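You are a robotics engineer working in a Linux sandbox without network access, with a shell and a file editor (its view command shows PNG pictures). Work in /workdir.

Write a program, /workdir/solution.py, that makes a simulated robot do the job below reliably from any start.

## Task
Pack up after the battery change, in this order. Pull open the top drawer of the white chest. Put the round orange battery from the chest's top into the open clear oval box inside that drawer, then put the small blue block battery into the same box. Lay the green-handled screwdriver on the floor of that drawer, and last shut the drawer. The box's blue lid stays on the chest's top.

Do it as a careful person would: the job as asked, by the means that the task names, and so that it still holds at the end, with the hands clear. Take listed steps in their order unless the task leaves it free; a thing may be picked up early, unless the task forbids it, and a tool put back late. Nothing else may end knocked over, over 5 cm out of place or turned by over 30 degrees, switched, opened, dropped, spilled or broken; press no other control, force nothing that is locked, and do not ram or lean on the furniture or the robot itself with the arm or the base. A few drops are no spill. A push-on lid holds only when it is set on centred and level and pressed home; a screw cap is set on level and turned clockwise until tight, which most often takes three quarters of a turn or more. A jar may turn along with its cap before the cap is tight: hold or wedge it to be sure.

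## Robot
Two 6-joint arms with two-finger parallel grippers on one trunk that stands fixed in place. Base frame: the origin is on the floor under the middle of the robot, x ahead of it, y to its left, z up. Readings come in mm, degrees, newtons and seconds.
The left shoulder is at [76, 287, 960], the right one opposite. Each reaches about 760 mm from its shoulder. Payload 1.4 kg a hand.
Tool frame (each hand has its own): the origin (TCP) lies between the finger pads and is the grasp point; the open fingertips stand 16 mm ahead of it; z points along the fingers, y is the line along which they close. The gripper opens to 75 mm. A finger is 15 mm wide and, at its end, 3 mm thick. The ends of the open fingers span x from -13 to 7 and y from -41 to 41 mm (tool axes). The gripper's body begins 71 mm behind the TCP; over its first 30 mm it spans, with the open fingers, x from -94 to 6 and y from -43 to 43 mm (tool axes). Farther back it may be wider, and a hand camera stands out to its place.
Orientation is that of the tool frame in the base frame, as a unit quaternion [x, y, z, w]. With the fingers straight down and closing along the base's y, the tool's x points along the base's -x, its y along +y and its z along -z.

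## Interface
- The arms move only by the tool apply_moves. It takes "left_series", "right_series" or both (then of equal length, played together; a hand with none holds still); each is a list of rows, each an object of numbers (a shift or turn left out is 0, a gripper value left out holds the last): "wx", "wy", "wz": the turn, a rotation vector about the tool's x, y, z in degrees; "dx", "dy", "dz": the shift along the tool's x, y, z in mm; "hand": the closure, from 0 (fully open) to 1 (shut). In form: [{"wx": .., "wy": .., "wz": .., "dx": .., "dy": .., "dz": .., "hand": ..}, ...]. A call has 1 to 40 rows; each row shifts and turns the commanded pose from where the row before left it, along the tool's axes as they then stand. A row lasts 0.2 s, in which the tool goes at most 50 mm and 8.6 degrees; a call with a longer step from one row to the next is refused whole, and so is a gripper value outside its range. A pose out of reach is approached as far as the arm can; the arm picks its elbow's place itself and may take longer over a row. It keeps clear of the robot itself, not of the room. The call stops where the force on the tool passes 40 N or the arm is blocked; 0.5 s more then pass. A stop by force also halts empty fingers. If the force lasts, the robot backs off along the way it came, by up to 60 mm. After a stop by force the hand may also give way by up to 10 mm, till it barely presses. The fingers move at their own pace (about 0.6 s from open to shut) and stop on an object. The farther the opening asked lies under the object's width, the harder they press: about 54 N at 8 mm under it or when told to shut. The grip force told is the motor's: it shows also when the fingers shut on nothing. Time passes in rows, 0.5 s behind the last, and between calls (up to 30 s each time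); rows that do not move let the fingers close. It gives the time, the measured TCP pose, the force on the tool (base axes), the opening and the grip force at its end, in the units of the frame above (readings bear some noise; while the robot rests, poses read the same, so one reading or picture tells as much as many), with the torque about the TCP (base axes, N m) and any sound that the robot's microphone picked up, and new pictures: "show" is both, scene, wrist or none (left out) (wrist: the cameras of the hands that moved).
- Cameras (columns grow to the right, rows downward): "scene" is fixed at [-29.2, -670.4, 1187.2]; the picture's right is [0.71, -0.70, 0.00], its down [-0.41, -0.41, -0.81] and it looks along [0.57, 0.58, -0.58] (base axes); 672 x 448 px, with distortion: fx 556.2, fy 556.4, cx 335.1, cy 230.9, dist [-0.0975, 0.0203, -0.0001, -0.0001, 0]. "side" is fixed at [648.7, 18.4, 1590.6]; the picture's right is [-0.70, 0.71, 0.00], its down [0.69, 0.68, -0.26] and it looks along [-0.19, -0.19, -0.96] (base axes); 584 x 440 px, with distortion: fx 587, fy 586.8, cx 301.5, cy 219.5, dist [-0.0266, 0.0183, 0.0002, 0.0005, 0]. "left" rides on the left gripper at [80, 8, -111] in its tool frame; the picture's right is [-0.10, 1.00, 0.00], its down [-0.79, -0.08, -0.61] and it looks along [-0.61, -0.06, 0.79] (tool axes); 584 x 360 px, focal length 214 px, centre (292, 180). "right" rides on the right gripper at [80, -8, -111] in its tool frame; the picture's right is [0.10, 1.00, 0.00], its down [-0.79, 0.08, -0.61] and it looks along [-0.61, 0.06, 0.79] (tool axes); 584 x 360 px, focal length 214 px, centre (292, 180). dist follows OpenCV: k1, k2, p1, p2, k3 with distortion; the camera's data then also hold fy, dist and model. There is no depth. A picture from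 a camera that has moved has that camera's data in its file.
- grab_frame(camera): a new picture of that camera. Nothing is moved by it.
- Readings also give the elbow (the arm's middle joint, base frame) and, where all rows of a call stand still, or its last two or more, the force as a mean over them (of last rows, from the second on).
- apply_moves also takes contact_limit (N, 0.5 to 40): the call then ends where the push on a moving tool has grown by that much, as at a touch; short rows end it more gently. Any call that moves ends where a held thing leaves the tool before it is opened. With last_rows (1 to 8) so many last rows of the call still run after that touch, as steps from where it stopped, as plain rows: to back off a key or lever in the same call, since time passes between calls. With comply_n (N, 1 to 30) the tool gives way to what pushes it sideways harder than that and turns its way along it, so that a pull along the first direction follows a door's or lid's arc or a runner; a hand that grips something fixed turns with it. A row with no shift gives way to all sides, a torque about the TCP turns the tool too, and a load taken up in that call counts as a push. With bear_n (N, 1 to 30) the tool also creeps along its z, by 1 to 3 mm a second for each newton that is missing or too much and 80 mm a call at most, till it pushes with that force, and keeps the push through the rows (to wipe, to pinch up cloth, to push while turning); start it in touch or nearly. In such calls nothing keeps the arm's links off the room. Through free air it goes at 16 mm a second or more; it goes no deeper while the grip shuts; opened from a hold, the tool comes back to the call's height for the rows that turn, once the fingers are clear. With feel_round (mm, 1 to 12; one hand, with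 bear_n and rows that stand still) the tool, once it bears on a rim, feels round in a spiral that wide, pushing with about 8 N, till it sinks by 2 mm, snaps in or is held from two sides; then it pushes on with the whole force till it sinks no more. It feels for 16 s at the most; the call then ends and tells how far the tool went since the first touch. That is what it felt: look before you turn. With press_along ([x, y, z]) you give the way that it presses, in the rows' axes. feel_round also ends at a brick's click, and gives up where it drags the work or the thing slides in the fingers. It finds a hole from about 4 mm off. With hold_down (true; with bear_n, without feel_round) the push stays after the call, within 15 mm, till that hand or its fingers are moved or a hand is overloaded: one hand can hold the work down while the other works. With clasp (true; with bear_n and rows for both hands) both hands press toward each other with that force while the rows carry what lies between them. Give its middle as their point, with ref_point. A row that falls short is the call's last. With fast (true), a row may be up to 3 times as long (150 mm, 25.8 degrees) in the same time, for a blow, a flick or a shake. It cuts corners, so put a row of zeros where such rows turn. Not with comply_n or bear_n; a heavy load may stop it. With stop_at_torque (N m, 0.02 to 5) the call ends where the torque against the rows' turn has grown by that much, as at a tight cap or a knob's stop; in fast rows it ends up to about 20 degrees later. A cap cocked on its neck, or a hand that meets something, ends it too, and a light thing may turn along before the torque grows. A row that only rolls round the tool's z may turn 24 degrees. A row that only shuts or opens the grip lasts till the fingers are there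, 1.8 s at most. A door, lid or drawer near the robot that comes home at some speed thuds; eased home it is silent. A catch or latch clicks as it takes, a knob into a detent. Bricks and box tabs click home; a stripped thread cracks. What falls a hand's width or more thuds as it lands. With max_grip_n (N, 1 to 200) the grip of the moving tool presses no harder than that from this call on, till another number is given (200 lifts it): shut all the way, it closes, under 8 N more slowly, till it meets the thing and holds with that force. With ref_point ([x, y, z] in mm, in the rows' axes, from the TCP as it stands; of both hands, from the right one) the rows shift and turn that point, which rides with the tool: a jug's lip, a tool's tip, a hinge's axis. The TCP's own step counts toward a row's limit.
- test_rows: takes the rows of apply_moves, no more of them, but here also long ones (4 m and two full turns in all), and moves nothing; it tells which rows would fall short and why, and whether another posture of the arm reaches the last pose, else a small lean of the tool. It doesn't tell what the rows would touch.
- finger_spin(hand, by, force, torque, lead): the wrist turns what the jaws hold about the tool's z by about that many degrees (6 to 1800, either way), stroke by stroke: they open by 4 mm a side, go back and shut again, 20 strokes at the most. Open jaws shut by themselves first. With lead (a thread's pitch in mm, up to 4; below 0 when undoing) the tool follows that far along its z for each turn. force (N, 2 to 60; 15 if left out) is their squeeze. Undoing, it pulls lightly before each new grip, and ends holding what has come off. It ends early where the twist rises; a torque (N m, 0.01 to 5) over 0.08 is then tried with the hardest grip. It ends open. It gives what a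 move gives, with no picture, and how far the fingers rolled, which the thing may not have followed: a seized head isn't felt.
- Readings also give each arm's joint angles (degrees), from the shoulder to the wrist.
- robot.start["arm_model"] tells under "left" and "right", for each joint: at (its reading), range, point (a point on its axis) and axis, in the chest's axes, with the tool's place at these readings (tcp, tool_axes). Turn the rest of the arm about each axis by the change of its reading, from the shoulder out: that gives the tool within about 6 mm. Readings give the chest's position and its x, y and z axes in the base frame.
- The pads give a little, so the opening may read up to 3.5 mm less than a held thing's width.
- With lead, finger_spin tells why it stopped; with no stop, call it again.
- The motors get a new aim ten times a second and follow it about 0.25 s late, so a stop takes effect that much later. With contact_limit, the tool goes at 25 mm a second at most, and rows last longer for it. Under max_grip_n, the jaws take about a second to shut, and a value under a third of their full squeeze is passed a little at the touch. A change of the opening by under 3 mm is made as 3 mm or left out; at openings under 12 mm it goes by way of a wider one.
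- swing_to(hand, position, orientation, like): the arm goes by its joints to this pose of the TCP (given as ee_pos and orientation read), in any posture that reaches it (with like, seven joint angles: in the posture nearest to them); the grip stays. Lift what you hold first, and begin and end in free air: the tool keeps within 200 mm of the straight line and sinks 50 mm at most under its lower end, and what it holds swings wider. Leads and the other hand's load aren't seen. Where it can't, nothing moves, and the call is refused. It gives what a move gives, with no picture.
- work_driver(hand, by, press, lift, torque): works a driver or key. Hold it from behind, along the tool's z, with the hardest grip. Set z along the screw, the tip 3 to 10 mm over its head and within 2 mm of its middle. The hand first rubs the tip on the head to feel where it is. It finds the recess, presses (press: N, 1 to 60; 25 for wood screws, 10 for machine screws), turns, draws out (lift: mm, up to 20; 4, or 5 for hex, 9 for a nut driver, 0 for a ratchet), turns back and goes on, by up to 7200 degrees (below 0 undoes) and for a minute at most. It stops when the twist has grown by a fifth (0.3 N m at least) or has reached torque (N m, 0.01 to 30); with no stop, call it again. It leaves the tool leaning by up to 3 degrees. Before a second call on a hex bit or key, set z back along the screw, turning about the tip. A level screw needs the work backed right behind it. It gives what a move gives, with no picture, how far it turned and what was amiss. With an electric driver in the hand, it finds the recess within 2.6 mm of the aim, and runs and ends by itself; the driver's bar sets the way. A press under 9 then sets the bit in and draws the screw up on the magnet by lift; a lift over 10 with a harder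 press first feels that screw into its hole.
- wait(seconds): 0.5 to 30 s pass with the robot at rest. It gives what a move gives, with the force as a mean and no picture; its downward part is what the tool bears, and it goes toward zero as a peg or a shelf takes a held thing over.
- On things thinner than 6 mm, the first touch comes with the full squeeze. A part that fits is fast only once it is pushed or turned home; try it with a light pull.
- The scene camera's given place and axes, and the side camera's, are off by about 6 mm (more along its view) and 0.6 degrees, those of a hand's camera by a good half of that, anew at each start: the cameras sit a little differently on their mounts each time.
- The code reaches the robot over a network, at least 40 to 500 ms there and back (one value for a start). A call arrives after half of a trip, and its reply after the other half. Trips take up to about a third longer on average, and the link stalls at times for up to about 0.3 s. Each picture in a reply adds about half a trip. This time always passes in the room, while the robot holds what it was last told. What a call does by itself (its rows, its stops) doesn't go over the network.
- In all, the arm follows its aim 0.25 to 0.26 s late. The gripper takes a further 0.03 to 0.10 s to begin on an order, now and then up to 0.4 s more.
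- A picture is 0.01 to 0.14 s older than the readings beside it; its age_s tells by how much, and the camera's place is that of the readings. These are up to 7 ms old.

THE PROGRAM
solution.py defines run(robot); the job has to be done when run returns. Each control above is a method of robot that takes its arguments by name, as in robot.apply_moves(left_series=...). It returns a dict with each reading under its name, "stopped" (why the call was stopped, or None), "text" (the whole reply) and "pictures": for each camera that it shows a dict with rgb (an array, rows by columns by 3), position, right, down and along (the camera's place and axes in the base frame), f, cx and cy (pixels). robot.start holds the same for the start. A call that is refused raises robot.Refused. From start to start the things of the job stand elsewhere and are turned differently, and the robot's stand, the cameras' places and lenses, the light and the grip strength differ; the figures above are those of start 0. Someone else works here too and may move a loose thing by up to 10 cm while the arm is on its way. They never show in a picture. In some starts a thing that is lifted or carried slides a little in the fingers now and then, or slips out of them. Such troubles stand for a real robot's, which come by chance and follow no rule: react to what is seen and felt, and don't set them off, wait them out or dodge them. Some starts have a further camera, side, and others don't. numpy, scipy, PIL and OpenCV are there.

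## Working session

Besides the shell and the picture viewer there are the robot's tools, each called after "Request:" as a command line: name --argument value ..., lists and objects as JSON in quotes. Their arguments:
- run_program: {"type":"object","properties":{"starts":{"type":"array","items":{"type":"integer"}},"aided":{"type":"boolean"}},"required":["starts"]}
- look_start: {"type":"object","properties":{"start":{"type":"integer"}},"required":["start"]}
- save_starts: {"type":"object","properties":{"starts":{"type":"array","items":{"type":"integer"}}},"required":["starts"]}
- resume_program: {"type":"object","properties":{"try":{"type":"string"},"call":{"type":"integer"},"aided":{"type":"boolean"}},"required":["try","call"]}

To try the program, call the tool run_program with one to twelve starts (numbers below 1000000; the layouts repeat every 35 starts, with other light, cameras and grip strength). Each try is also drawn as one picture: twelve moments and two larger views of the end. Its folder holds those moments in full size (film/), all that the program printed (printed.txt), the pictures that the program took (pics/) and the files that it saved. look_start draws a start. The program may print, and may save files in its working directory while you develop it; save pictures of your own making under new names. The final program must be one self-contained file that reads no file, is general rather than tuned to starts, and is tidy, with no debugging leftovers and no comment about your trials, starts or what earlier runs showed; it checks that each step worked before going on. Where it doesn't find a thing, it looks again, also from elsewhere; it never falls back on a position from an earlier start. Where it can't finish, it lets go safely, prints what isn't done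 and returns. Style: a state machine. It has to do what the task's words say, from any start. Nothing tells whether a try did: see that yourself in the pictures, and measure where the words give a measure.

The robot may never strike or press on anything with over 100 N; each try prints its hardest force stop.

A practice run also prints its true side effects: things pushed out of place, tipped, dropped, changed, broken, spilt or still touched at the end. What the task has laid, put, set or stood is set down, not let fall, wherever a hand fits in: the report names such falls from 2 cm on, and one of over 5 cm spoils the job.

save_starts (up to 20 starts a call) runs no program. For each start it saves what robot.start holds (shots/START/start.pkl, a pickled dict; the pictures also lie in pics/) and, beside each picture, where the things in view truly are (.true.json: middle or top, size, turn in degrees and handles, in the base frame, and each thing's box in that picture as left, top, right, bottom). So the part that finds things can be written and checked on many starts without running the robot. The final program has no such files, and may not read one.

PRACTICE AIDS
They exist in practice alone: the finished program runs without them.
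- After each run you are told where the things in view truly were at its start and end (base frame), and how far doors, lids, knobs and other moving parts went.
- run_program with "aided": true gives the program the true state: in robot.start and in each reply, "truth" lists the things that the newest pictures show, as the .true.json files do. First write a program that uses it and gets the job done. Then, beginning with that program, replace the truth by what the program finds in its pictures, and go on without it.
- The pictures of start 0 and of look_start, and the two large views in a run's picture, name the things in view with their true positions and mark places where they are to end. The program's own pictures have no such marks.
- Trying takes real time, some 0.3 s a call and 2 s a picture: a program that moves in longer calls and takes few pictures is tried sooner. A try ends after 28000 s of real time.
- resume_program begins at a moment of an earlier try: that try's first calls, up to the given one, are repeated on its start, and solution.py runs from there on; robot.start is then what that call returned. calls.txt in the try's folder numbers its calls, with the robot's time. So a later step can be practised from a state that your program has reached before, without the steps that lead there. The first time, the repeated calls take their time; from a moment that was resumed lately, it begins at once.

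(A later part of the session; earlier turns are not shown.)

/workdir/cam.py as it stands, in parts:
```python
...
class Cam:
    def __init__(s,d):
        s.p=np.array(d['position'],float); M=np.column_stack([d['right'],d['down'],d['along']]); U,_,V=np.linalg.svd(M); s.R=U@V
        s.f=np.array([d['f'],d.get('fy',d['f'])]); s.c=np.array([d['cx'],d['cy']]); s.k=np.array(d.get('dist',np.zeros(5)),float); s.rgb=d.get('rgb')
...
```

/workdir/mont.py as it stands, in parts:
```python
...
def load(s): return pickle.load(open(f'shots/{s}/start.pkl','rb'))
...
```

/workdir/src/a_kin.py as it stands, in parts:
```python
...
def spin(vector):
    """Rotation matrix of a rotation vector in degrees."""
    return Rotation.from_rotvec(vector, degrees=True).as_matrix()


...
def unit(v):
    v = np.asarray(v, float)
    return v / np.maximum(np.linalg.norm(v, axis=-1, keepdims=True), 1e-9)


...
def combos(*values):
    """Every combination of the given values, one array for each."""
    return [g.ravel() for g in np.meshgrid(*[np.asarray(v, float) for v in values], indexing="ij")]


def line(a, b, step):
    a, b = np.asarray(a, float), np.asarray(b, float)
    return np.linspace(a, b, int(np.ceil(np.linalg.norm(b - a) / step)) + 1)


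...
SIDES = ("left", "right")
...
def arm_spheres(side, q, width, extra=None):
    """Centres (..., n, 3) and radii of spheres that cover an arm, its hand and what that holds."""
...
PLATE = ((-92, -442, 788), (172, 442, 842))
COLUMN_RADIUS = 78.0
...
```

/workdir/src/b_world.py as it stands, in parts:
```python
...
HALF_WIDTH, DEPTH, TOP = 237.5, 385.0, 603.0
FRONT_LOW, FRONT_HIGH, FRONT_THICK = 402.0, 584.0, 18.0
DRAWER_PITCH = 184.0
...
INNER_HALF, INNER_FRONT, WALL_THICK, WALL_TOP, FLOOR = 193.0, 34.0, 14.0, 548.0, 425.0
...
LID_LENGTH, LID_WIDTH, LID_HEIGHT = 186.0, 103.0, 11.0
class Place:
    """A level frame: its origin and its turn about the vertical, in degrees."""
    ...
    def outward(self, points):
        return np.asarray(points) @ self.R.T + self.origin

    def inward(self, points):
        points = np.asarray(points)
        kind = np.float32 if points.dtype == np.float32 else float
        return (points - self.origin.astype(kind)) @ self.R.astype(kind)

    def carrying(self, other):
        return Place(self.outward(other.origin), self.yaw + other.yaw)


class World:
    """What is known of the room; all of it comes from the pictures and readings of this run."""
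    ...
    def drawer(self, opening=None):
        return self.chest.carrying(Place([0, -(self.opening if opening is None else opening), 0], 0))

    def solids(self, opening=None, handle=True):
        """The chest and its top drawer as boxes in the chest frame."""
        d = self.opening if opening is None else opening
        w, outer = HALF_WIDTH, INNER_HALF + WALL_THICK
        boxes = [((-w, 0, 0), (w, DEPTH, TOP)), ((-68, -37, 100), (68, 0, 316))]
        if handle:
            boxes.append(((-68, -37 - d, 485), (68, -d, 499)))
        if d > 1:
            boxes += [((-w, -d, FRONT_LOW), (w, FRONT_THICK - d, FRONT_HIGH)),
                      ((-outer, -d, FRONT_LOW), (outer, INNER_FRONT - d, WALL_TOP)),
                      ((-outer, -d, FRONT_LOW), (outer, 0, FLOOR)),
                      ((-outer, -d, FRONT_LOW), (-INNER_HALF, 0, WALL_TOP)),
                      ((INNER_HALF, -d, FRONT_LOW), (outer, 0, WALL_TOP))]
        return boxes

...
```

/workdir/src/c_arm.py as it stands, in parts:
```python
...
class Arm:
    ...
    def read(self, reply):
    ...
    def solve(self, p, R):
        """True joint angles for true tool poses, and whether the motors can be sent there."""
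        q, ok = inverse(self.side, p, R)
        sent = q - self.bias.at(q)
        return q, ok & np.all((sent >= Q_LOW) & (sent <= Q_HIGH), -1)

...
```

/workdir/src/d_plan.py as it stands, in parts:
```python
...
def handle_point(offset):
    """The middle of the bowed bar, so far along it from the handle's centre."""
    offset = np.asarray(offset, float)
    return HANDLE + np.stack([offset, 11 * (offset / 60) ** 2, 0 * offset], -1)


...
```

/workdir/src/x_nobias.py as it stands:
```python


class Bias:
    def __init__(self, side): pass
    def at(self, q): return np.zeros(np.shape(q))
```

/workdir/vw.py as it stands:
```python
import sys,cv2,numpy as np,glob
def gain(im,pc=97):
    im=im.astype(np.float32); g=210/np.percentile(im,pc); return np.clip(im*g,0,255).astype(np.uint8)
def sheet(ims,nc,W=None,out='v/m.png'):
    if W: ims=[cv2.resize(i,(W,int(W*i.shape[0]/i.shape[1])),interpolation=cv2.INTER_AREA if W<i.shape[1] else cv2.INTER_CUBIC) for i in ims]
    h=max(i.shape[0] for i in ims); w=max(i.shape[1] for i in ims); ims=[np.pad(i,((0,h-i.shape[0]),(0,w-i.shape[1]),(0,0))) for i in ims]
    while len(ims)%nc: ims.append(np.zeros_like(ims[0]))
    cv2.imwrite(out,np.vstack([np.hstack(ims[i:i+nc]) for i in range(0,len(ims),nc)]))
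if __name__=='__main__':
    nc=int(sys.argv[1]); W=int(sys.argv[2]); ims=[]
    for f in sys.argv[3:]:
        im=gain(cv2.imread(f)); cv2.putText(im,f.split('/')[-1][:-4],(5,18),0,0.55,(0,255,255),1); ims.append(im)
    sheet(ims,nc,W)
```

```bash
cd /workdir
cat > src/e_view.py <<'E'


# ---------------------------------------------------------------- pictures and edges

STEP, GAP, BAR, BLUE, ORANGE, GREEN, RIM = range(7)          # the kinds of edge that are looked for


class View:
    """A picture with its camera."""

    def __init__(self, picture):
        self.rgb = np.asarray(picture["rgb"])[..., :3].astype(np.float32)
        self.position = np.array(picture["position"], float)
        self.R = Rotation.from_matrix(np.column_stack([picture[k] for k in ("right", "down", "along")])).as_matrix()
        self.focal = np.array([picture["f"], picture.get("fy", picture["f"])], float)
        self.centre = np.array([picture["cx"], picture["cy"]], float) - 0.5
        self.bend = np.array(picture.get("dist", (0, 0)), float)[:2]
        self.hidden = np.zeros(self.rgb.shape[:2], np.uint8)
        self.log = self.log_colours()

    def log_colours(self):
        """Log brightness and two log colour ratios, with the light's cast taken out."""
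        soft = cv2.GaussianBlur(self.rgb, (0, 0), 0.6)
        bright = soft[soft.sum(-1) > np.percentile(soft.sum(-1), 60)]
        white = np.median(bright, 0)
        r, g, b = np.moveaxis(np.log(soft / white + 0.08), -1, 0)
        return np.dstack([0.3 * r + 0.5 * g + 0.2 * b, r - g, b - g]).astype(np.float32)

    def tint(self, kind):
        """How strongly each pixel shows one of the things' colours."""
        red, blue = self.log[..., 1], self.log[..., 2]
        if kind == BLUE:
            return blue - 0.5 * red - np.maximum(red, 0)
        if kind == ORANGE:
            return np.minimum(1.5 * red, 0.75 * (red - blue))
        return np.minimum(-red, 2.5 * (0.05 - blue))

    def project(self, points):
        local = (np.asarray(points) - self.position) @ self.R
        flat = local[..., :2] / np.maximum(local[..., 2:], 1e-3)
        r2 = np.minimum((flat ** 2).sum(-1, keepdims=True), 2)
        return flat * (1 + self.bend[0] * r2 + self.bend[1] * r2 ** 2) * self.focal + self.centre

    def rays(self, pixels):
        bent = (np.asarray(pixels, float) - self.centre) / self.focal
        flat = bent
        for _ in range(6):
            r2 = (flat ** 2).sum(-1, keepdims=True)
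            flat = bent / (1 + self.bend[0] * r2 + self.bend[1] * r2 ** 2)
        return np.concatenate([flat, np.ones_like(flat[..., :1])], -1) @ self.R.T

    def on_level(self, pixels, z):
        d = self.rays(pixels)
        return self.position + d * (z - self.position[2]) / np.minimum(d[..., 2:], -1e-3)

    def depth(self, points):
        return (np.asarray(points) - self.position) @ self.R[:, 2]

    def sample(self, image, pixels):
        flat = np.clip(pixels, -9, 3000).astype(np.float32).reshape(len(pixels), -1, 2)
        out = cv2.remap(image, flat, None, cv2.INTER_LINEAR, borderMode=cv2.BORDER_REPLICATE)
        return out.reshape(pixels.shape[:-1] + image.shape[2:])

    def usable(self, pixels, border=3):
        h, w = self.hidden.shape
        u, v = np.moveaxis(np.rint(np.clip(pixels, -9, 3000)).astype(int), -1, 0)
        inside = (u >= border) & (u < w - border) & (v >= border) & (v < h - border)
        return inside & (self.hidden[np.clip(v, 0, h - 1), np.clip(u, 0, w - 1)] == 0)

    def shows(self, points, world=None):
        """Which points are in the picture and not behind the robot or the furniture."""
        points = np.asarray(points, float)
        seen = self.usable(self.project(points)) & (self.depth(points) > 25)
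        if world is not None:
            eye, local = world.chest.inward(self.position), world.chest.inward(points)
            way = np.where(np.abs(local - eye) < 1e-6, 1e-6, local - eye)
            for low, high in world.solids(handles=False):
                a, b = (np.add(low, 1.5) - eye) / way, (np.subtract(high, 1.5) - eye) / way
                enter, leave = np.minimum(a, b).max(-1), np.maximum(a, b).min(-1)
                seen &= ~((enter < leave) & (enter < 1) & (leave > 0))
        return seen

    def hide(self, points, grow):
        """Masks the outline of a convex part."""
        front = points[self.depth(points) > 8]
        if len(front) > 2:
            hull = cv2.convexHull(np.clip(self.project(front), -3000, 3000).astype(np.int32))
            cv2.fillConvexPoly(self.hidden, hull, 1)
            cv2.polylines(self.hidden, [hull], True, 1, 2 * grow + 1)

    def hide_spheres(self, centres, radii):
        for pixel, depth, radius in zip(self.project(centres), self.depth(centres), radii):
            if depth > radius and np.abs(pixel).max() < 2000:
                cv2.circle(self.hidden, tuple(pixel.astype(int)), int(self.focal[0] * radius / depth), 1, -1)

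    def shifted(self, change, pivot):
        """The camera's place after a shift (mm) and a turn (degrees) about a pivot."""
        R = spin(change[3:])
        return pivot + change[:3] + R @ (self.position - pivot), R @ self.R


def find_edges(view, pixels, normals, kinds, widths, reach):
    """Scores (0 to 1) for an edge of its kind at each half-pixel offset along each normal."""
    offsets = np.arange(-reach - 6, reach + 6.1, 0.5)
    tangents = normals[:, ::-1] * [1, -1]
    spots = pixels[:, None] + offsets[:, None] * normals[:, None]
    strips = spots[:, :, None] + np.array([-3, -1.5, 0, 1.5, 3])[:, None] * tangents[:, None, None]
    values = view.sample(view.log, strips)
    profile = values.mean(2)

    def slope(signal, sigma):
        return 2 * ndimage.gaussian_filter1d(signal, 2 * sigma, axis=1, order=1)

    def dip(signal, sigma):
        return (2 * sigma) ** 2 * ndimage.gaussian_filter1d(signal, 2 * sigma, axis=1, order=2)

    lengthwise = ndimage.gaussian_filter1d(values[:, :, 3:, 0].mean(2) - values[:, :, :2, 0].mean(2), 2, axis=1) / 4.5
    across = slope(profile, 1.0)
    response = np.sqrt(across[..., 0] ** 2 + 0.4 * (across[..., 1:] ** 2).sum(-1)) - 1.2 * np.abs(lengthwise)
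    response /= 0.018
    for k in np.flatnonzero((kinds == GAP) | (kinds == BAR)):
        sigma = float(np.clip(0.45 * widths[k], 0.8, 3.5))
        level = profile[k:k + 1, :, 0]
        response[k] = (dip(level, sigma) - 0.6 * sigma * np.abs(slope(level, sigma)))[0] / 0.02
    for kind in (BLUE, ORANGE, GREEN):
        if (kinds == kind).any():
            tint = view.sample(view.tint(kind), strips[kinds == kind, :, 1:4]).mean(2)
            response[kinds == kind] = -slope(np.clip(tint, 0, 0.9), 1.0) / 0.05
    response = np.where(view.usable(spots), np.maximum(response, 0), 0)
    peak = response == ndimage.maximum_filter1d(response, 7, axis=1)
    scores = np.where(peak, response ** 2 / (response ** 2 + 1), 0)
    before, after = np.roll(response, 1, 1), np.roll(response, -1, 1)
    exact = offsets + 0.25 * np.clip((after - before) / np.maximum(2 * response - before - after, 1e-6), -1, 1)
    best = np.argsort(-scores[:, 12:-12], axis=1)[:, :max(3, int(reach // 4))] + 12
    return np.take_along_axis(exact, best, 1), np.take_along_axis(scores, best, 1)


def settle(change, J, found, scores, prior, mean, blurs):
    """Weighted fit of a change to the edges nearest to it; gives it with its information and support."""
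    for blur in blurs:
        miss = found - (J @ change)[:, None]
        pull = scores * np.exp(-0.5 * (miss / blur) ** 2)
        pull /= pull.sum(1, keepdims=True) + 0.15
        weight = pull.sum(1) / (3 * blur ** 2)
        information = (J.T * weight) @ J
        change = np.linalg.solve(information + prior, J.T @ ((pull * found).sum(1) / (3 * blur ** 2)) + prior @ mean)
    support = (scores * np.exp(-0.5 * ((found - (J @ change)[:, None]) / 1.2) ** 2)).max(1)
    return change, information, support


def search(J, found, scores, covariance, mean, reach, rng, keep=12):
    """The changes, drawn from the prior, that bring most of the outline onto edges."""
    grid = np.arange(-reach, reach + 1)
    blur = max(2.0, reach / 14)
    table = (scores[:, None] * np.exp(-0.5 * ((found[:, None] - grid[:, None]) / blur) ** 2)).max(-1)
    table[:, [0, -1]] = 0
    draws = mean + rng.normal(size=(6000, len(mean))) @ np.linalg.cholesky(covariance).T * rng.uniform(0.3, 1.4, (6000, 1))
    index = np.clip(np.rint(draws @ J.T).astype(int) + reach, 0, 2 * reach)
    merit = table[np.arange(len(J)), index].sum(1)
    return draws[np.argsort(-merit)[:keep]], blur


def chest_outline(world, view):
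    """Points on the chest's edges that a view shows: (points, tangents, kinds, widths, on the drawer)."""
    w, d, outer = HALF_WIDTH, world.opening, INNER_HALF + WALL_THICK
    lines = [((-w, 0, TOP), (w, 0, TOP), STEP, 0), ((-w, DEPTH, TOP), (w, DEPTH, TOP), STEP, 0),
             ((-w, 0, TOP), (-w, DEPTH, TOP), STEP, 0), ((w, 0, TOP), (w, DEPTH, TOP), STEP, 0),
             ((w, DEPTH, 40), (w, DEPTH, TOP), STEP, 0), ((-w, 0, 33), (w, 0, 33), STEP, 0)]
    lines += [((x, 0, 33), (x, 0, TOP if d < 5 else FRONT_LOW), STEP, 0) for x in (-w, w)]
    lines += [((-w, 0, FRONT_HIGH + 1 - k * DRAWER_PITCH), (w, 0, FRONT_HIGH + 1 - k * DRAWER_PITCH), GAP, 0)
              for k in ((0, 1, 2) if d < 5 else (2,))]
    for k in range(3):
        bow = handle_point(np.linspace(-58, 58, 5)) - [0, 0, k * DRAWER_PITCH]
        lines += [(a, b, BAR, k == 0) for a, b in zip(bow, bow[1:])]
    if d >= 5:
        lines += [((-w, y, z), (w, y, z), STEP, 1) for y, z in ((0, FRONT_HIGH), (FRONT_THICK, FRONT_HIGH), (0, FRONT_LOW))]
        lines += [((x, 0, FRONT_LOW), (x, 0, FRONT_HIGH), STEP, 1) for x in (-w, w)]
        lines += [((-w, 0, FRONT_HIGH + 2), (w, 0, FRONT_HIGH + 2), STEP, 0)]
    if d >= 60:
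        lines += [((x, INNER_FRONT, WALL_TOP), (x, d, WALL_TOP), STEP, 1) for x in (-outer, -INNER_HALF, INNER_HALF, outer)]
        lines += [((x, INNER_FRONT, FLOOR), (x, d, FLOOR), STEP, 1) for x in (-INNER_HALF, INNER_HALF)]
        lines += [((-INNER_HALF, INNER_FRONT, z), (INNER_HALF, INNER_FRONT, z), STEP, 1) for z in (FLOOR, WALL_TOP)]
    parts = []
    for n, (a, b, kind, moves) in enumerate(lines):
        frame = world.drawer() if moves else world.chest
        points = frame.outward(line(a, b, 1.5)[2:-2])
        points = points[view.shows(points, world)]
        if len(points) > 3:
            run = np.r_[0, np.cumsum(np.minimum(np.linalg.norm(np.diff(view.project(points), axis=0), axis=1), 9))]
            points = points[np.searchsorted(run, np.arange(min(4, run[-1] / 2), run[-1], 9))]
            tangent = frame.R @ unit(np.subtract(b, a))
            parts += [(*p, *tangent, kind, 9.0 if kind == BAR else 2.0, moves, n) for p in points]
    if world.lid is not None:
        points, tangents = silhouette(view, world.lid.outward(oval_points(LID_LENGTH, LID_WIDTH, (0, LID_HEIGHT))), 7)
        parts += [(*p, *t, BLUE, 0, 0, -1) for p, t, ok in zip(points, tangents, view.shows(points, world)) if ok]
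    parts = np.array(parts, float).reshape(-1, 10)
    view.ids = parts[:, 9].astype(int)
    return parts[:, :3], parts[:, 3:6], parts[:, 6].astype(int), parts[:, 7], parts[:, 8]


def oval_points(length, width, heights, n=24):
    a = np.radians(np.linspace(-90, 90, n))
    half = np.stack([(length - width) / 2 + width / 2 * np.cos(a), width / 2 * np.sin(a)], -1)
    return np.array([(x, y, z) for z in heights for x, y in np.vstack([half, -half])])


def silhouette(view, points, spacing):
    """Points and tangents round the outline of a convex body; the normals then point out of it."""
    points = points[view.depth(points) > 20]
    if len(points) < 3:
        return np.zeros((0, 3)), np.zeros((0, 3))
    ring = points[cv2.convexHull(view.project(points).astype(np.float32), returnPoints=False)[:, 0]]
    ring = np.vstack([ring, ring[:1]])
    run = np.r_[0, np.cumsum(np.minimum(np.linalg.norm(np.diff(view.project(ring), axis=0), axis=1), 400) + 1e-6)]
    at = np.arange(spacing / 2, run[-1], spacing)
    k = np.searchsorted(run, at) - 1
    step = ring[k + 1] - ring[k]
    return ring[k] + step * ((at - run[k]) / (run[k + 1] - run[k]))[:, None], unit(step)


def edge_motion(view, points, tangents, motions):
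    """Pixels, normals, and how far each edge point moves along its normal for each motion (n, k, 3)."""
    pixels = view.project(points)
    along = unit(view.project(points + 0.5 * tangents) - pixels)
    normals = along[:, ::-1] * [1, -1]
    moved = (view.project(points[:, None] + 0.02 * motions) - pixels[:, None]) / 0.02
    return pixels, normals, (moved * normals[:, None]).sum(-1)


def register(view, world, pivot, covariance, rng):
    """Fits the camera's place (shift, turn about the pivot) and the drawer's opening to the chest's edges.

    Gives the change of these seven, the information on it, and the share and count of edge points that agree.
    """
    place, opening, prior = (view.position, view.R), world.opening, np.linalg.inv(covariance)

    def measure(change, reach):
        view.position, view.R = place
        view.position, view.R = view.shifted(change[:6], pivot)
        world.opening = max(opening + change[6], 0)
        points, tangents, kinds, widths, moves = chest_outline(world, view)
        if len(points) < 8:
            return None
        motions = np.zeros((len(points), 7, 3))
        motions[:, :3] = -np.eye(3)
        motions[:, 3:6] = -np.radians(np.cross(np.eye(3), (points - pivot - change[:3])[:, None]))
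        motions[:, 6] = -moves[:, None] * world.chest.R[:, 1]
        pixels, normals, J = edge_motion(view, points, tangents, motions)
        if reach is None:
            reach = int(np.clip(2.6 * np.percentile(np.sqrt(((J @ covariance) * J).sum(1)), 80), 8, 56))
        found, scores = find_edges(view, pixels, normals, kinds, widths * view.focal[0] / view.depth(points), reach)
        view.dbg = (points, tangents, pixels, normals, J, found, scores, view.ids)
        return J, found, scores, reach

    def merit(change, support):
        return (support - 0.25).sum() - 1.5 * change @ prior @ change

    result = np.zeros(7), np.zeros((7, 7)), np.zeros(0)
    first = measure(np.zeros(7), None)
    if first is not None:
        J, found, scores, reach = first
        starts, blur = search(J, found, scores, covariance, np.zeros(7), reach, rng)
        rough = [settle(s, J, found, scores, prior, np.zeros(7), (blur, blur, 2, 2, 1.5)) for s in [np.zeros(7), *starts]]
        distinct = []
        for change, _, _ in sorted(rough, key=lambda r: -merit(r[0], r[2])):
            if len(distinct) < 3 and all(np.abs(J @ (change - c)).mean() > 1 for c in distinct):
                distinct.append(change)
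        fits = []
        for change in distinct:
            for blurs in ((3, 2.5, 2, 1.5), (1.5, 1.2, 1, 0.8, 0.8)):
                near = measure(change, 8)
                if near is None:
                    break
                step, information, support = settle(np.zeros(7), *near[:3], prior, -change, blurs)
                change = change + step
            else:
                fits.append((change, information, support))
        if fits:
            result = max(fits, key=lambda f: merit(f[0], f[2]))
    change, information, support = result
    measure(change, 8)
    world.opening = opening
    return change, information, support


CAMERA_PLACE = np.array([80.0, 8, -111])


def hand_parts(width):
    """The hand as convex parts in the tool frame, as its own camera sees it."""
    parts = []
    for s in (-1, 1):
        finger = [(x, s * (width / 2 + t), z) for z, back, thick in ((16, -7, 3), (-25, -45, 12), (-50, -85, 24), (-68, -95, 29))
                  for x in (6, back) for t in (0, thick)]
        parts += [np.array(finger[:8]), np.array(finger[4:])]
    parts.append(np.array([(x, y, z) for x in (8, -95) for y in (-44, 44) for z in (-57, -100)], float))
    parts.append(np.array([(x, y, z) for x in (-60, -95) for y in (-width / 2, width / 2) for z in (-44, -70)], float))
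    parts.append(np.array([(x, y, z) for x in (-12, -75) for y in (-32, 32) for z in (-90, -150)], float))
    return parts


def hide_robot(view, arms, own=None):
    """Masks the robot's body and arms; a hand camera's own hand is masked by its exact outline."""
    low, high = PLATE
    for y in np.arange(low[1], high[1], 52):
        view.hide(np.stack(combos((low[0], high[0]), (y, y + 52), (low[2], high[2])), -1), 3)
    for z in range(0, 800, 100):
        view.hide(oval_points(2 * COLUMN_RADIUS, 2 * COLUMN_RADIUS, (z, z + 100), 7), 3)
    for arm in arms:
        centres, radii = arm_spheres(arm.side, arm.true_q, arm.width)
        if arm is own:
            p, R = arm.read_pose
            for part in hand_parts(arm.width):
                view.hide(p + part @ R.T, 6)
        else:
            view.hide_spheres(centres, radii + 9)
E
python3 - <<'E'
s=open('/workdir/src/b_world.py').read()
s=s.replace("def solids(self, opening=None, handle=True):","def solids(self, opening=None, handle=True, handles=True):")
s=s.replace("""        boxes = [((-w, 0, 0), (w, DEPTH, TOP)), ((-68, -37, 100), (68, 0, 316))]
        if handle:""","""        boxes = [((-w, 0, 0), (w, DEPTH, TOP))]
        if handles:
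            boxes.append(((-68, -37, 100), (68, 0, 316)))
        if handle and handles:""")
open('/workdir/src/b_world.py','w').write(s)
E
cat > dl.py <<'E'
import pickle,glob,cv2,numpy as np,importlib,subprocess
subprocess.run('cat src/a_kin.py src/b_world.py src/x_nobias.py src/c_arm.py src/d_plan.py src/e_view.py > lib0.py',shell=True)
from lib0 import *
from vw import gain,sheet
np.set_printoptions(precision=1,suppress=True,linewidth=200)
class FA:
    def __init__(s,e,side): s.side=side; s.true_q=s.q=e['q'][side]; s.width=e['width'][side]; s.read_pose=e['pose'][side]
def entries(run):
    D=pickle.load(open(run+'/log.pkl','rb'))
    for e in D['log']:
        W=World(); W.chest=Place(*D['chest']); W.opening=e['opening']; W.lid=W.chest.carrying(Place([-100,259,TOP],0))
        v=View(dict(e['pic'],rgb=cv2.imdecode(e['png'],1))); A={s:FA(e,s) for s in SIDES}; hide_robot(v,A.values(),A.get(e['cam']))
        yield e,W,v,A
def draw(v,txt=''):
    im=gain(v.rgb[:,:,::-1]); im[(v.hidden>0)&(np.indices(v.hidden.shape).sum(0)%6==0)]=(120,60,60)
    if hasattr(v,'dbg'):
        _,_,px,nr,J,f,sc,ids=v.dbg; sup=(sc*np.exp(-0.5*(f/1.2)**2)).max(1)
        for p,s in zip(px,sup): cv2.circle(im,tuple((p*8).astype(int)),10,(0,255,0) if s>0.4 else (0,0,255),-1,cv2.LINE_AA,3)
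    cv2.putText(im,txt,(4,16),0,0.5,(0,255,255),1); return im
E
cat > t3.py <<'E'
from dl import *
import time,sys
ims=[]; rng=np.random.default_rng(0)
for e,W,v,A in entries(sys.argv[1]):
    t=time.time()
    if e['cam'] in A: pivot=A[e['cam']].read_pose[0]; cov=np.diag([8,8,8,3,3,3,0.3])**2
    else: pivot=v.position; cov=np.diag([6,6,6,.6,.6,.6,0.3])**2
    c,I,sup=register(v,W,pivot,cov,rng)
    print(e['cam'],e['tag'],c,len(sup),round(sup.mean(),2),round(time.time()-t,1)); ims.append(draw(v,e['cam']+' '+e['tag']))
sheet([ims[i] for i in map(int,sys.argv[2].split(','))],3,584)
E
python3 t3.py runs/010_start1 2,4,7,10,11,12,15,18,22
```

```text
left park [-3.  -1.  -2.   3.1 -1.4 -5.   0. ] 169 0.65 0.1
right park [-10.5  -3.1   4.3  -3.1   0.3  -0.2   0. ] 78 0.83 0.1
scene closed [ 0.9 -0.6 14.7  0.6 -0.   0.2 -0. ] 251 0.59 0.1
side closed [ 2.4 -1.8 -0.8  0.2  0.3 -0.3  0. ] 171 0.62 0.1
left top [ 0.3 -5.4  4.6  3.6 -0.8 -3.9  0.1] 211 0.45 0.2
left top [-0.2 -4.3  3.9  3.8 -1.3 -3.6  0.1] 200 0.52 0.1
left top [-1.3 -9.6  0.6  2.7 -1.8 -4.9  0.1] 123 0.57 0.1
right top [-1.3  3.4 14.9 -2.8 -2.3 -0.4  0. ] 100 0.78 0.1
right top [-3.2  1.3  3.7 -2.6 -2.8  0.7 -0. ] 110 0.65 0.1
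right top [-5.7  7.2 17.1 -2.1 -2.9 -0.6  0. ] 118 0.75 0.1
left handle [-0.5 -2.5 -1.1  3.  -4.5 -3.3  0. ] 159 0.7 0.1
left athandle [ 1.6 -1.6 -1.5  2.7 -4.1 -3.3 -0.1] 133 0.66 0.1
left pulled [  4.7 -12.9   2.2   7.2  -0.6  -4.    0. ] 89 0.61 0.1
scene pulled [ 6.6 -2.1 17.7  0.9  0.1 -0.2 -0.3] 338 0.58 0.2
left released [ 2.9 -2.7 -2.5  3.9 -4.3 -3.9  0. ] 152 0.6 0.1
left drawer [ 0.5 -1.7 -1.7  1.  -1.9 -5.5 -0. ] 234 0.66 0.2
left drawer [ 7.7 -3.3 -0.3 -0.1 -0.9 -5.9  0. ] 183 0.58 0.2
left drawer [-3.4 -5.  -3.5  1.5 -4.4 -5.  -0.1] 257 0.65 0.2
left drawer [ 1.5 -2.4  2.1  1.1 -1.2 -5.5  0.1] 313 0.6 0.2
right drawer [-6.1 -8.5  4.9 -2.1 -3.7  1.3 -0. ] 180 0.68 0.1
right drawer [-3.8  5.4 -6.9  0.4 -4.7 -1.3 -0. ] 251 0.51 0.2
right drawer [-10.7  -5.7  11.   -0.3  -3.3   0.2   0.1] 183 0.62 0.1
scene open [ 6.6 -2.4 17.6  0.9  0.1 -0.2 -0.3] 339 0.58 0.2
side open [-0.6 -2.2  1.9  0.2  0.3 -0.2 -0.1] 208 0.65 0.1
```

View /workdir/v/m.png

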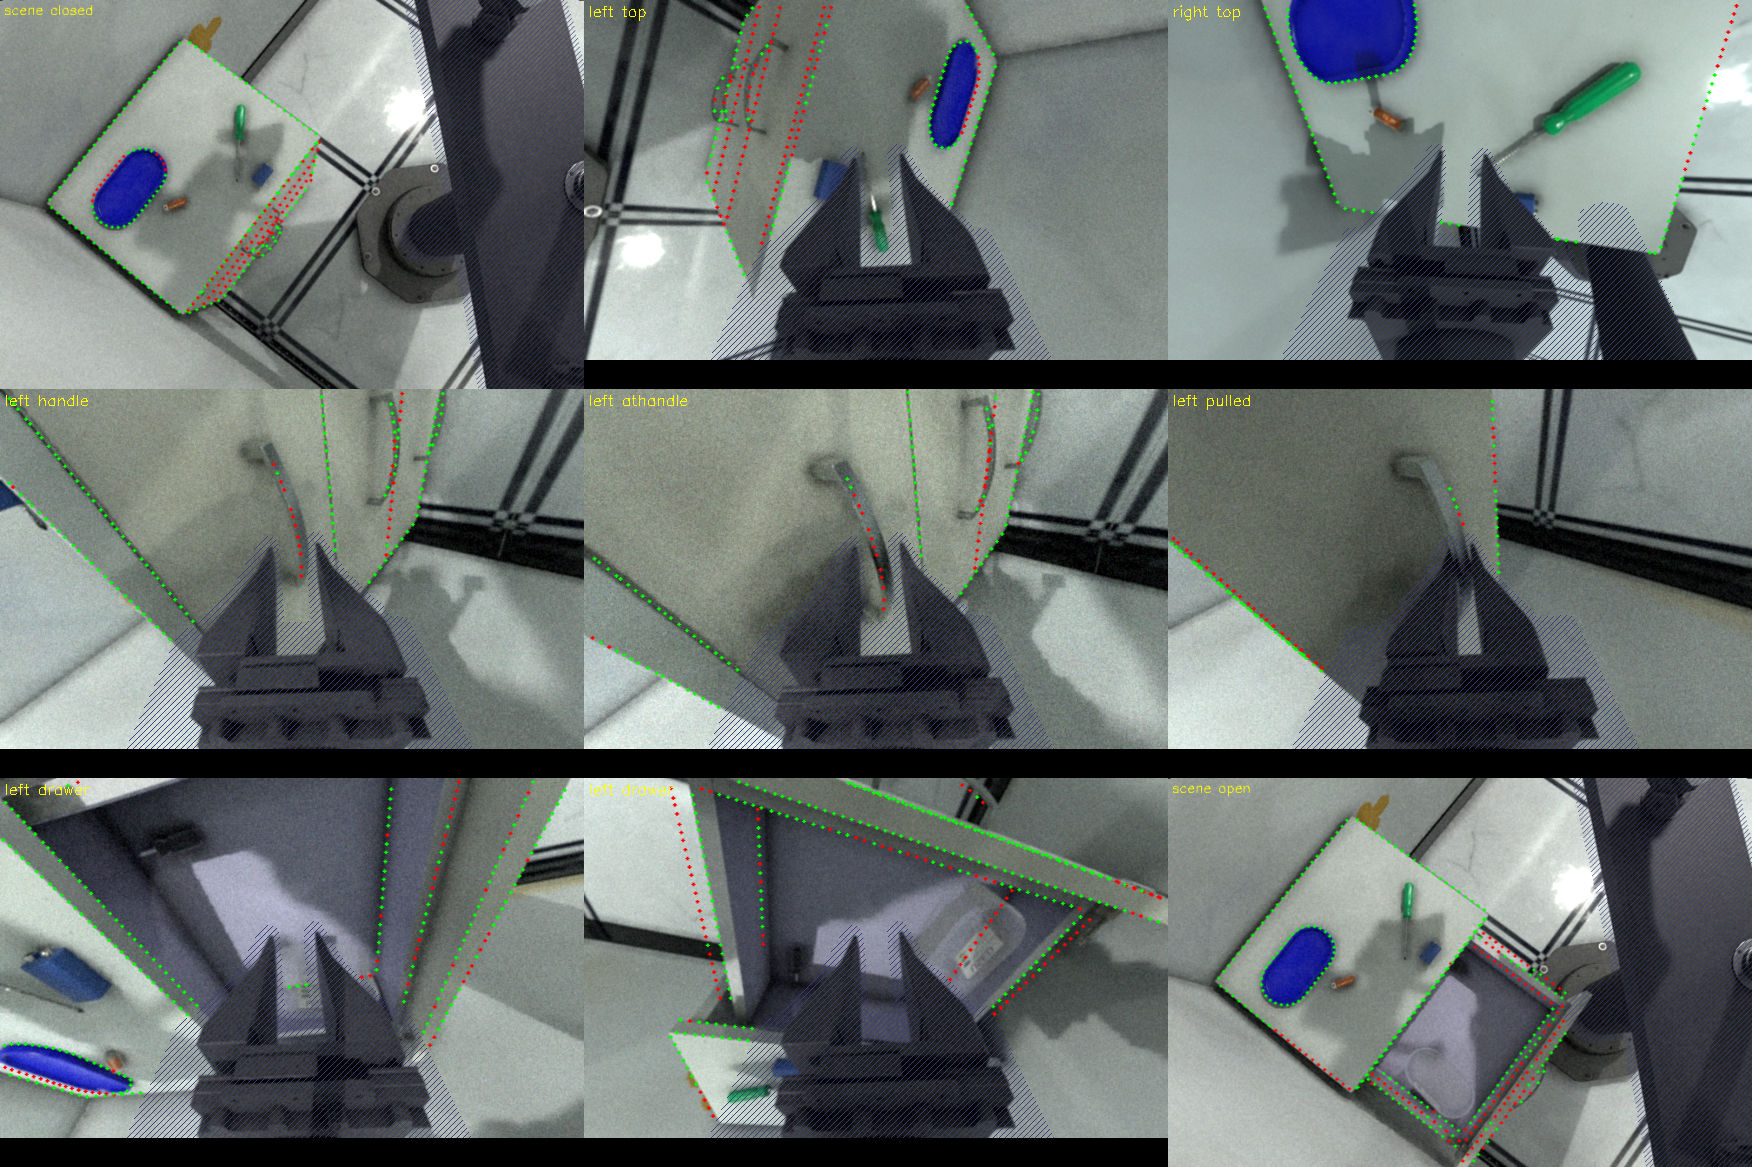

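```bash
cd /workdir && ls -la . src runs | head -100 && wc -l src/*.py
```

```text
.:
total 152
drwxr-xr-x  8 agent agent  4096 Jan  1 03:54 .
drwxr-xr-x 22 root  root   4096 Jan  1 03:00 ..
-rw-r--r--  1 agent agent  1722 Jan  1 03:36 cam.py
-rw-r--r--  1 agent agent  1387 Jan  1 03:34 dev.py
-rw-r--r--  1 agent agent  1190 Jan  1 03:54 dl.py
-rw-r--r--  1 agent agent  2288 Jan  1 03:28 kin.py
-rw-r--r--  1 agent agent   406 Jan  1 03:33 lay.py
-rw-r--r--  1 agent agent 39065 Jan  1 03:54 lib0.py
-rw-r--r--  1 agent agent   830 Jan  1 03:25 mont.py
drwxr-xr-x  2 agent agent  4096 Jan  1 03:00 pics
-rw-r--r--  1 agent agent   845 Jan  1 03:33 reach.py
drwxr-xr-x 23 agent agent  4096 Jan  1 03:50 runs
drwxr-xr-x 42 agent agent  4096 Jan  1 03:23 shots
-rw-r--r--  1 agent agent 25695 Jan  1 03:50 solution.py
drwxr-xr-x  2 agent agent  4096 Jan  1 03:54 src
drwxr-xr-x  3 agent agent  4096 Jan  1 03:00 start0
-rw-r--r--  1 agent agent   619 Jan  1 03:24 summ.py
-rw-r--r--  1 agent agent  1212 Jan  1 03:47 t1.py
-rw-r--r--  1 agent agent  1630 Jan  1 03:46 t2.py
-rw-r--r--  1 agent agent   507 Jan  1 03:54 t3.py
drwxr-xr-x  2 agent agent  4096 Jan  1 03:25 v
-rw-r--r--  1 agent agent   857 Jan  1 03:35 vw.py

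runs:
total 92
drwxr-xr-x 23 agent agent 4096 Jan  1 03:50 .
drwxr-xr-x  8 agent agent 4096 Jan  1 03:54 ..
drwxr-xr-x  4 agent agent 4096 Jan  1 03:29 003_start9
drwxr-xr-x  4 agent agent 4096 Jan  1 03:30 004_start9
drwxr-xr-x  4 agent agent 4096 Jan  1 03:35 005_start1
drwxr-xr-x  4 agent agent 4096 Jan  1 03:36 006_start3
drwxr-xr-x  4 agent agent 4096 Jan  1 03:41 007_start9
drwxr-xr-x  4 agent agent 4096 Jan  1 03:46 008_start2
drwxr-xr-x  4 agent agent 4096 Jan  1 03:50 009_start17
drwxr-xr-x  4 agent agent 4096 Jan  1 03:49 009_start21
drwxr-xr-x  4 agent agent 4096 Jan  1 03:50 009_start32
drwxr-xr-x  4 agent agent 4096 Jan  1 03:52 010_start0
drwxr-xr-x  4 agent agent 4096 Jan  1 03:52 010_start1
drwxr-xr-x  4 agent agent 4096 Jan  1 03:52 010_start10
drwxr-xr-x  4 agent agent 4096 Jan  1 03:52 010_start11
drwxr-xr-x  4 agent agent 4096 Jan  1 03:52 010_start2
drwxr-xr-x  4 agent agent 4096 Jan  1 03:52 010_start3
drwxr-xr-x  4 agent agent 4096 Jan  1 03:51 010_start4
drwxr-xr-x  4 agent agent 4096 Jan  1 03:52 010_start5
drwxr-xr-x  4 agent agent 4096 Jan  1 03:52 010_start6
drwxr-xr-x  4 agent agent 4096 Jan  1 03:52 010_start7
drwxr-xr-x  4 agent agent 4096 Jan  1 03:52 010_start8
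drwxr-xr-x  4 agent agent 4096 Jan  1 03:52 010_start9

src:
total 68
drwxr-xr-x 2 agent agent  4096 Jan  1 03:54 .
drwxr-xr-x 8 agent agent  4096 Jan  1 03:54 ..
-rw-r--r-- 1 agent agent  7109 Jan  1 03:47 a_kin.py
-rw-r--r-- 1 agent agent  3935 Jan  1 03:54 b_world.py
-rw-r--r-- 1 agent agent  9017 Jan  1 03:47 c_arm.py
-rw-r--r-- 1 agent agent  2258 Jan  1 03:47 d_plan.py
-rw-r--r-- 1 agent agent 16647 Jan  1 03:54 e_view.py
-rw-r--r-- 1 agent agent  3348 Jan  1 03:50 x_collect.py
-rw-r--r-- 1 agent agent    99 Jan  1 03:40 x_nobias.py
-rw-r--r-- 1 agent agent  1291 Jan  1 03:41 x_probe.py
  174 src/a_kin.py
   89 src/b_world.py
  180 src/c_arm.py
   51 src/d_plan.py
  316 src/e_view.py
   58 src/x_collect.py
    5 src/x_nobias.py
   25 src/x_probe.py
  898 total
```

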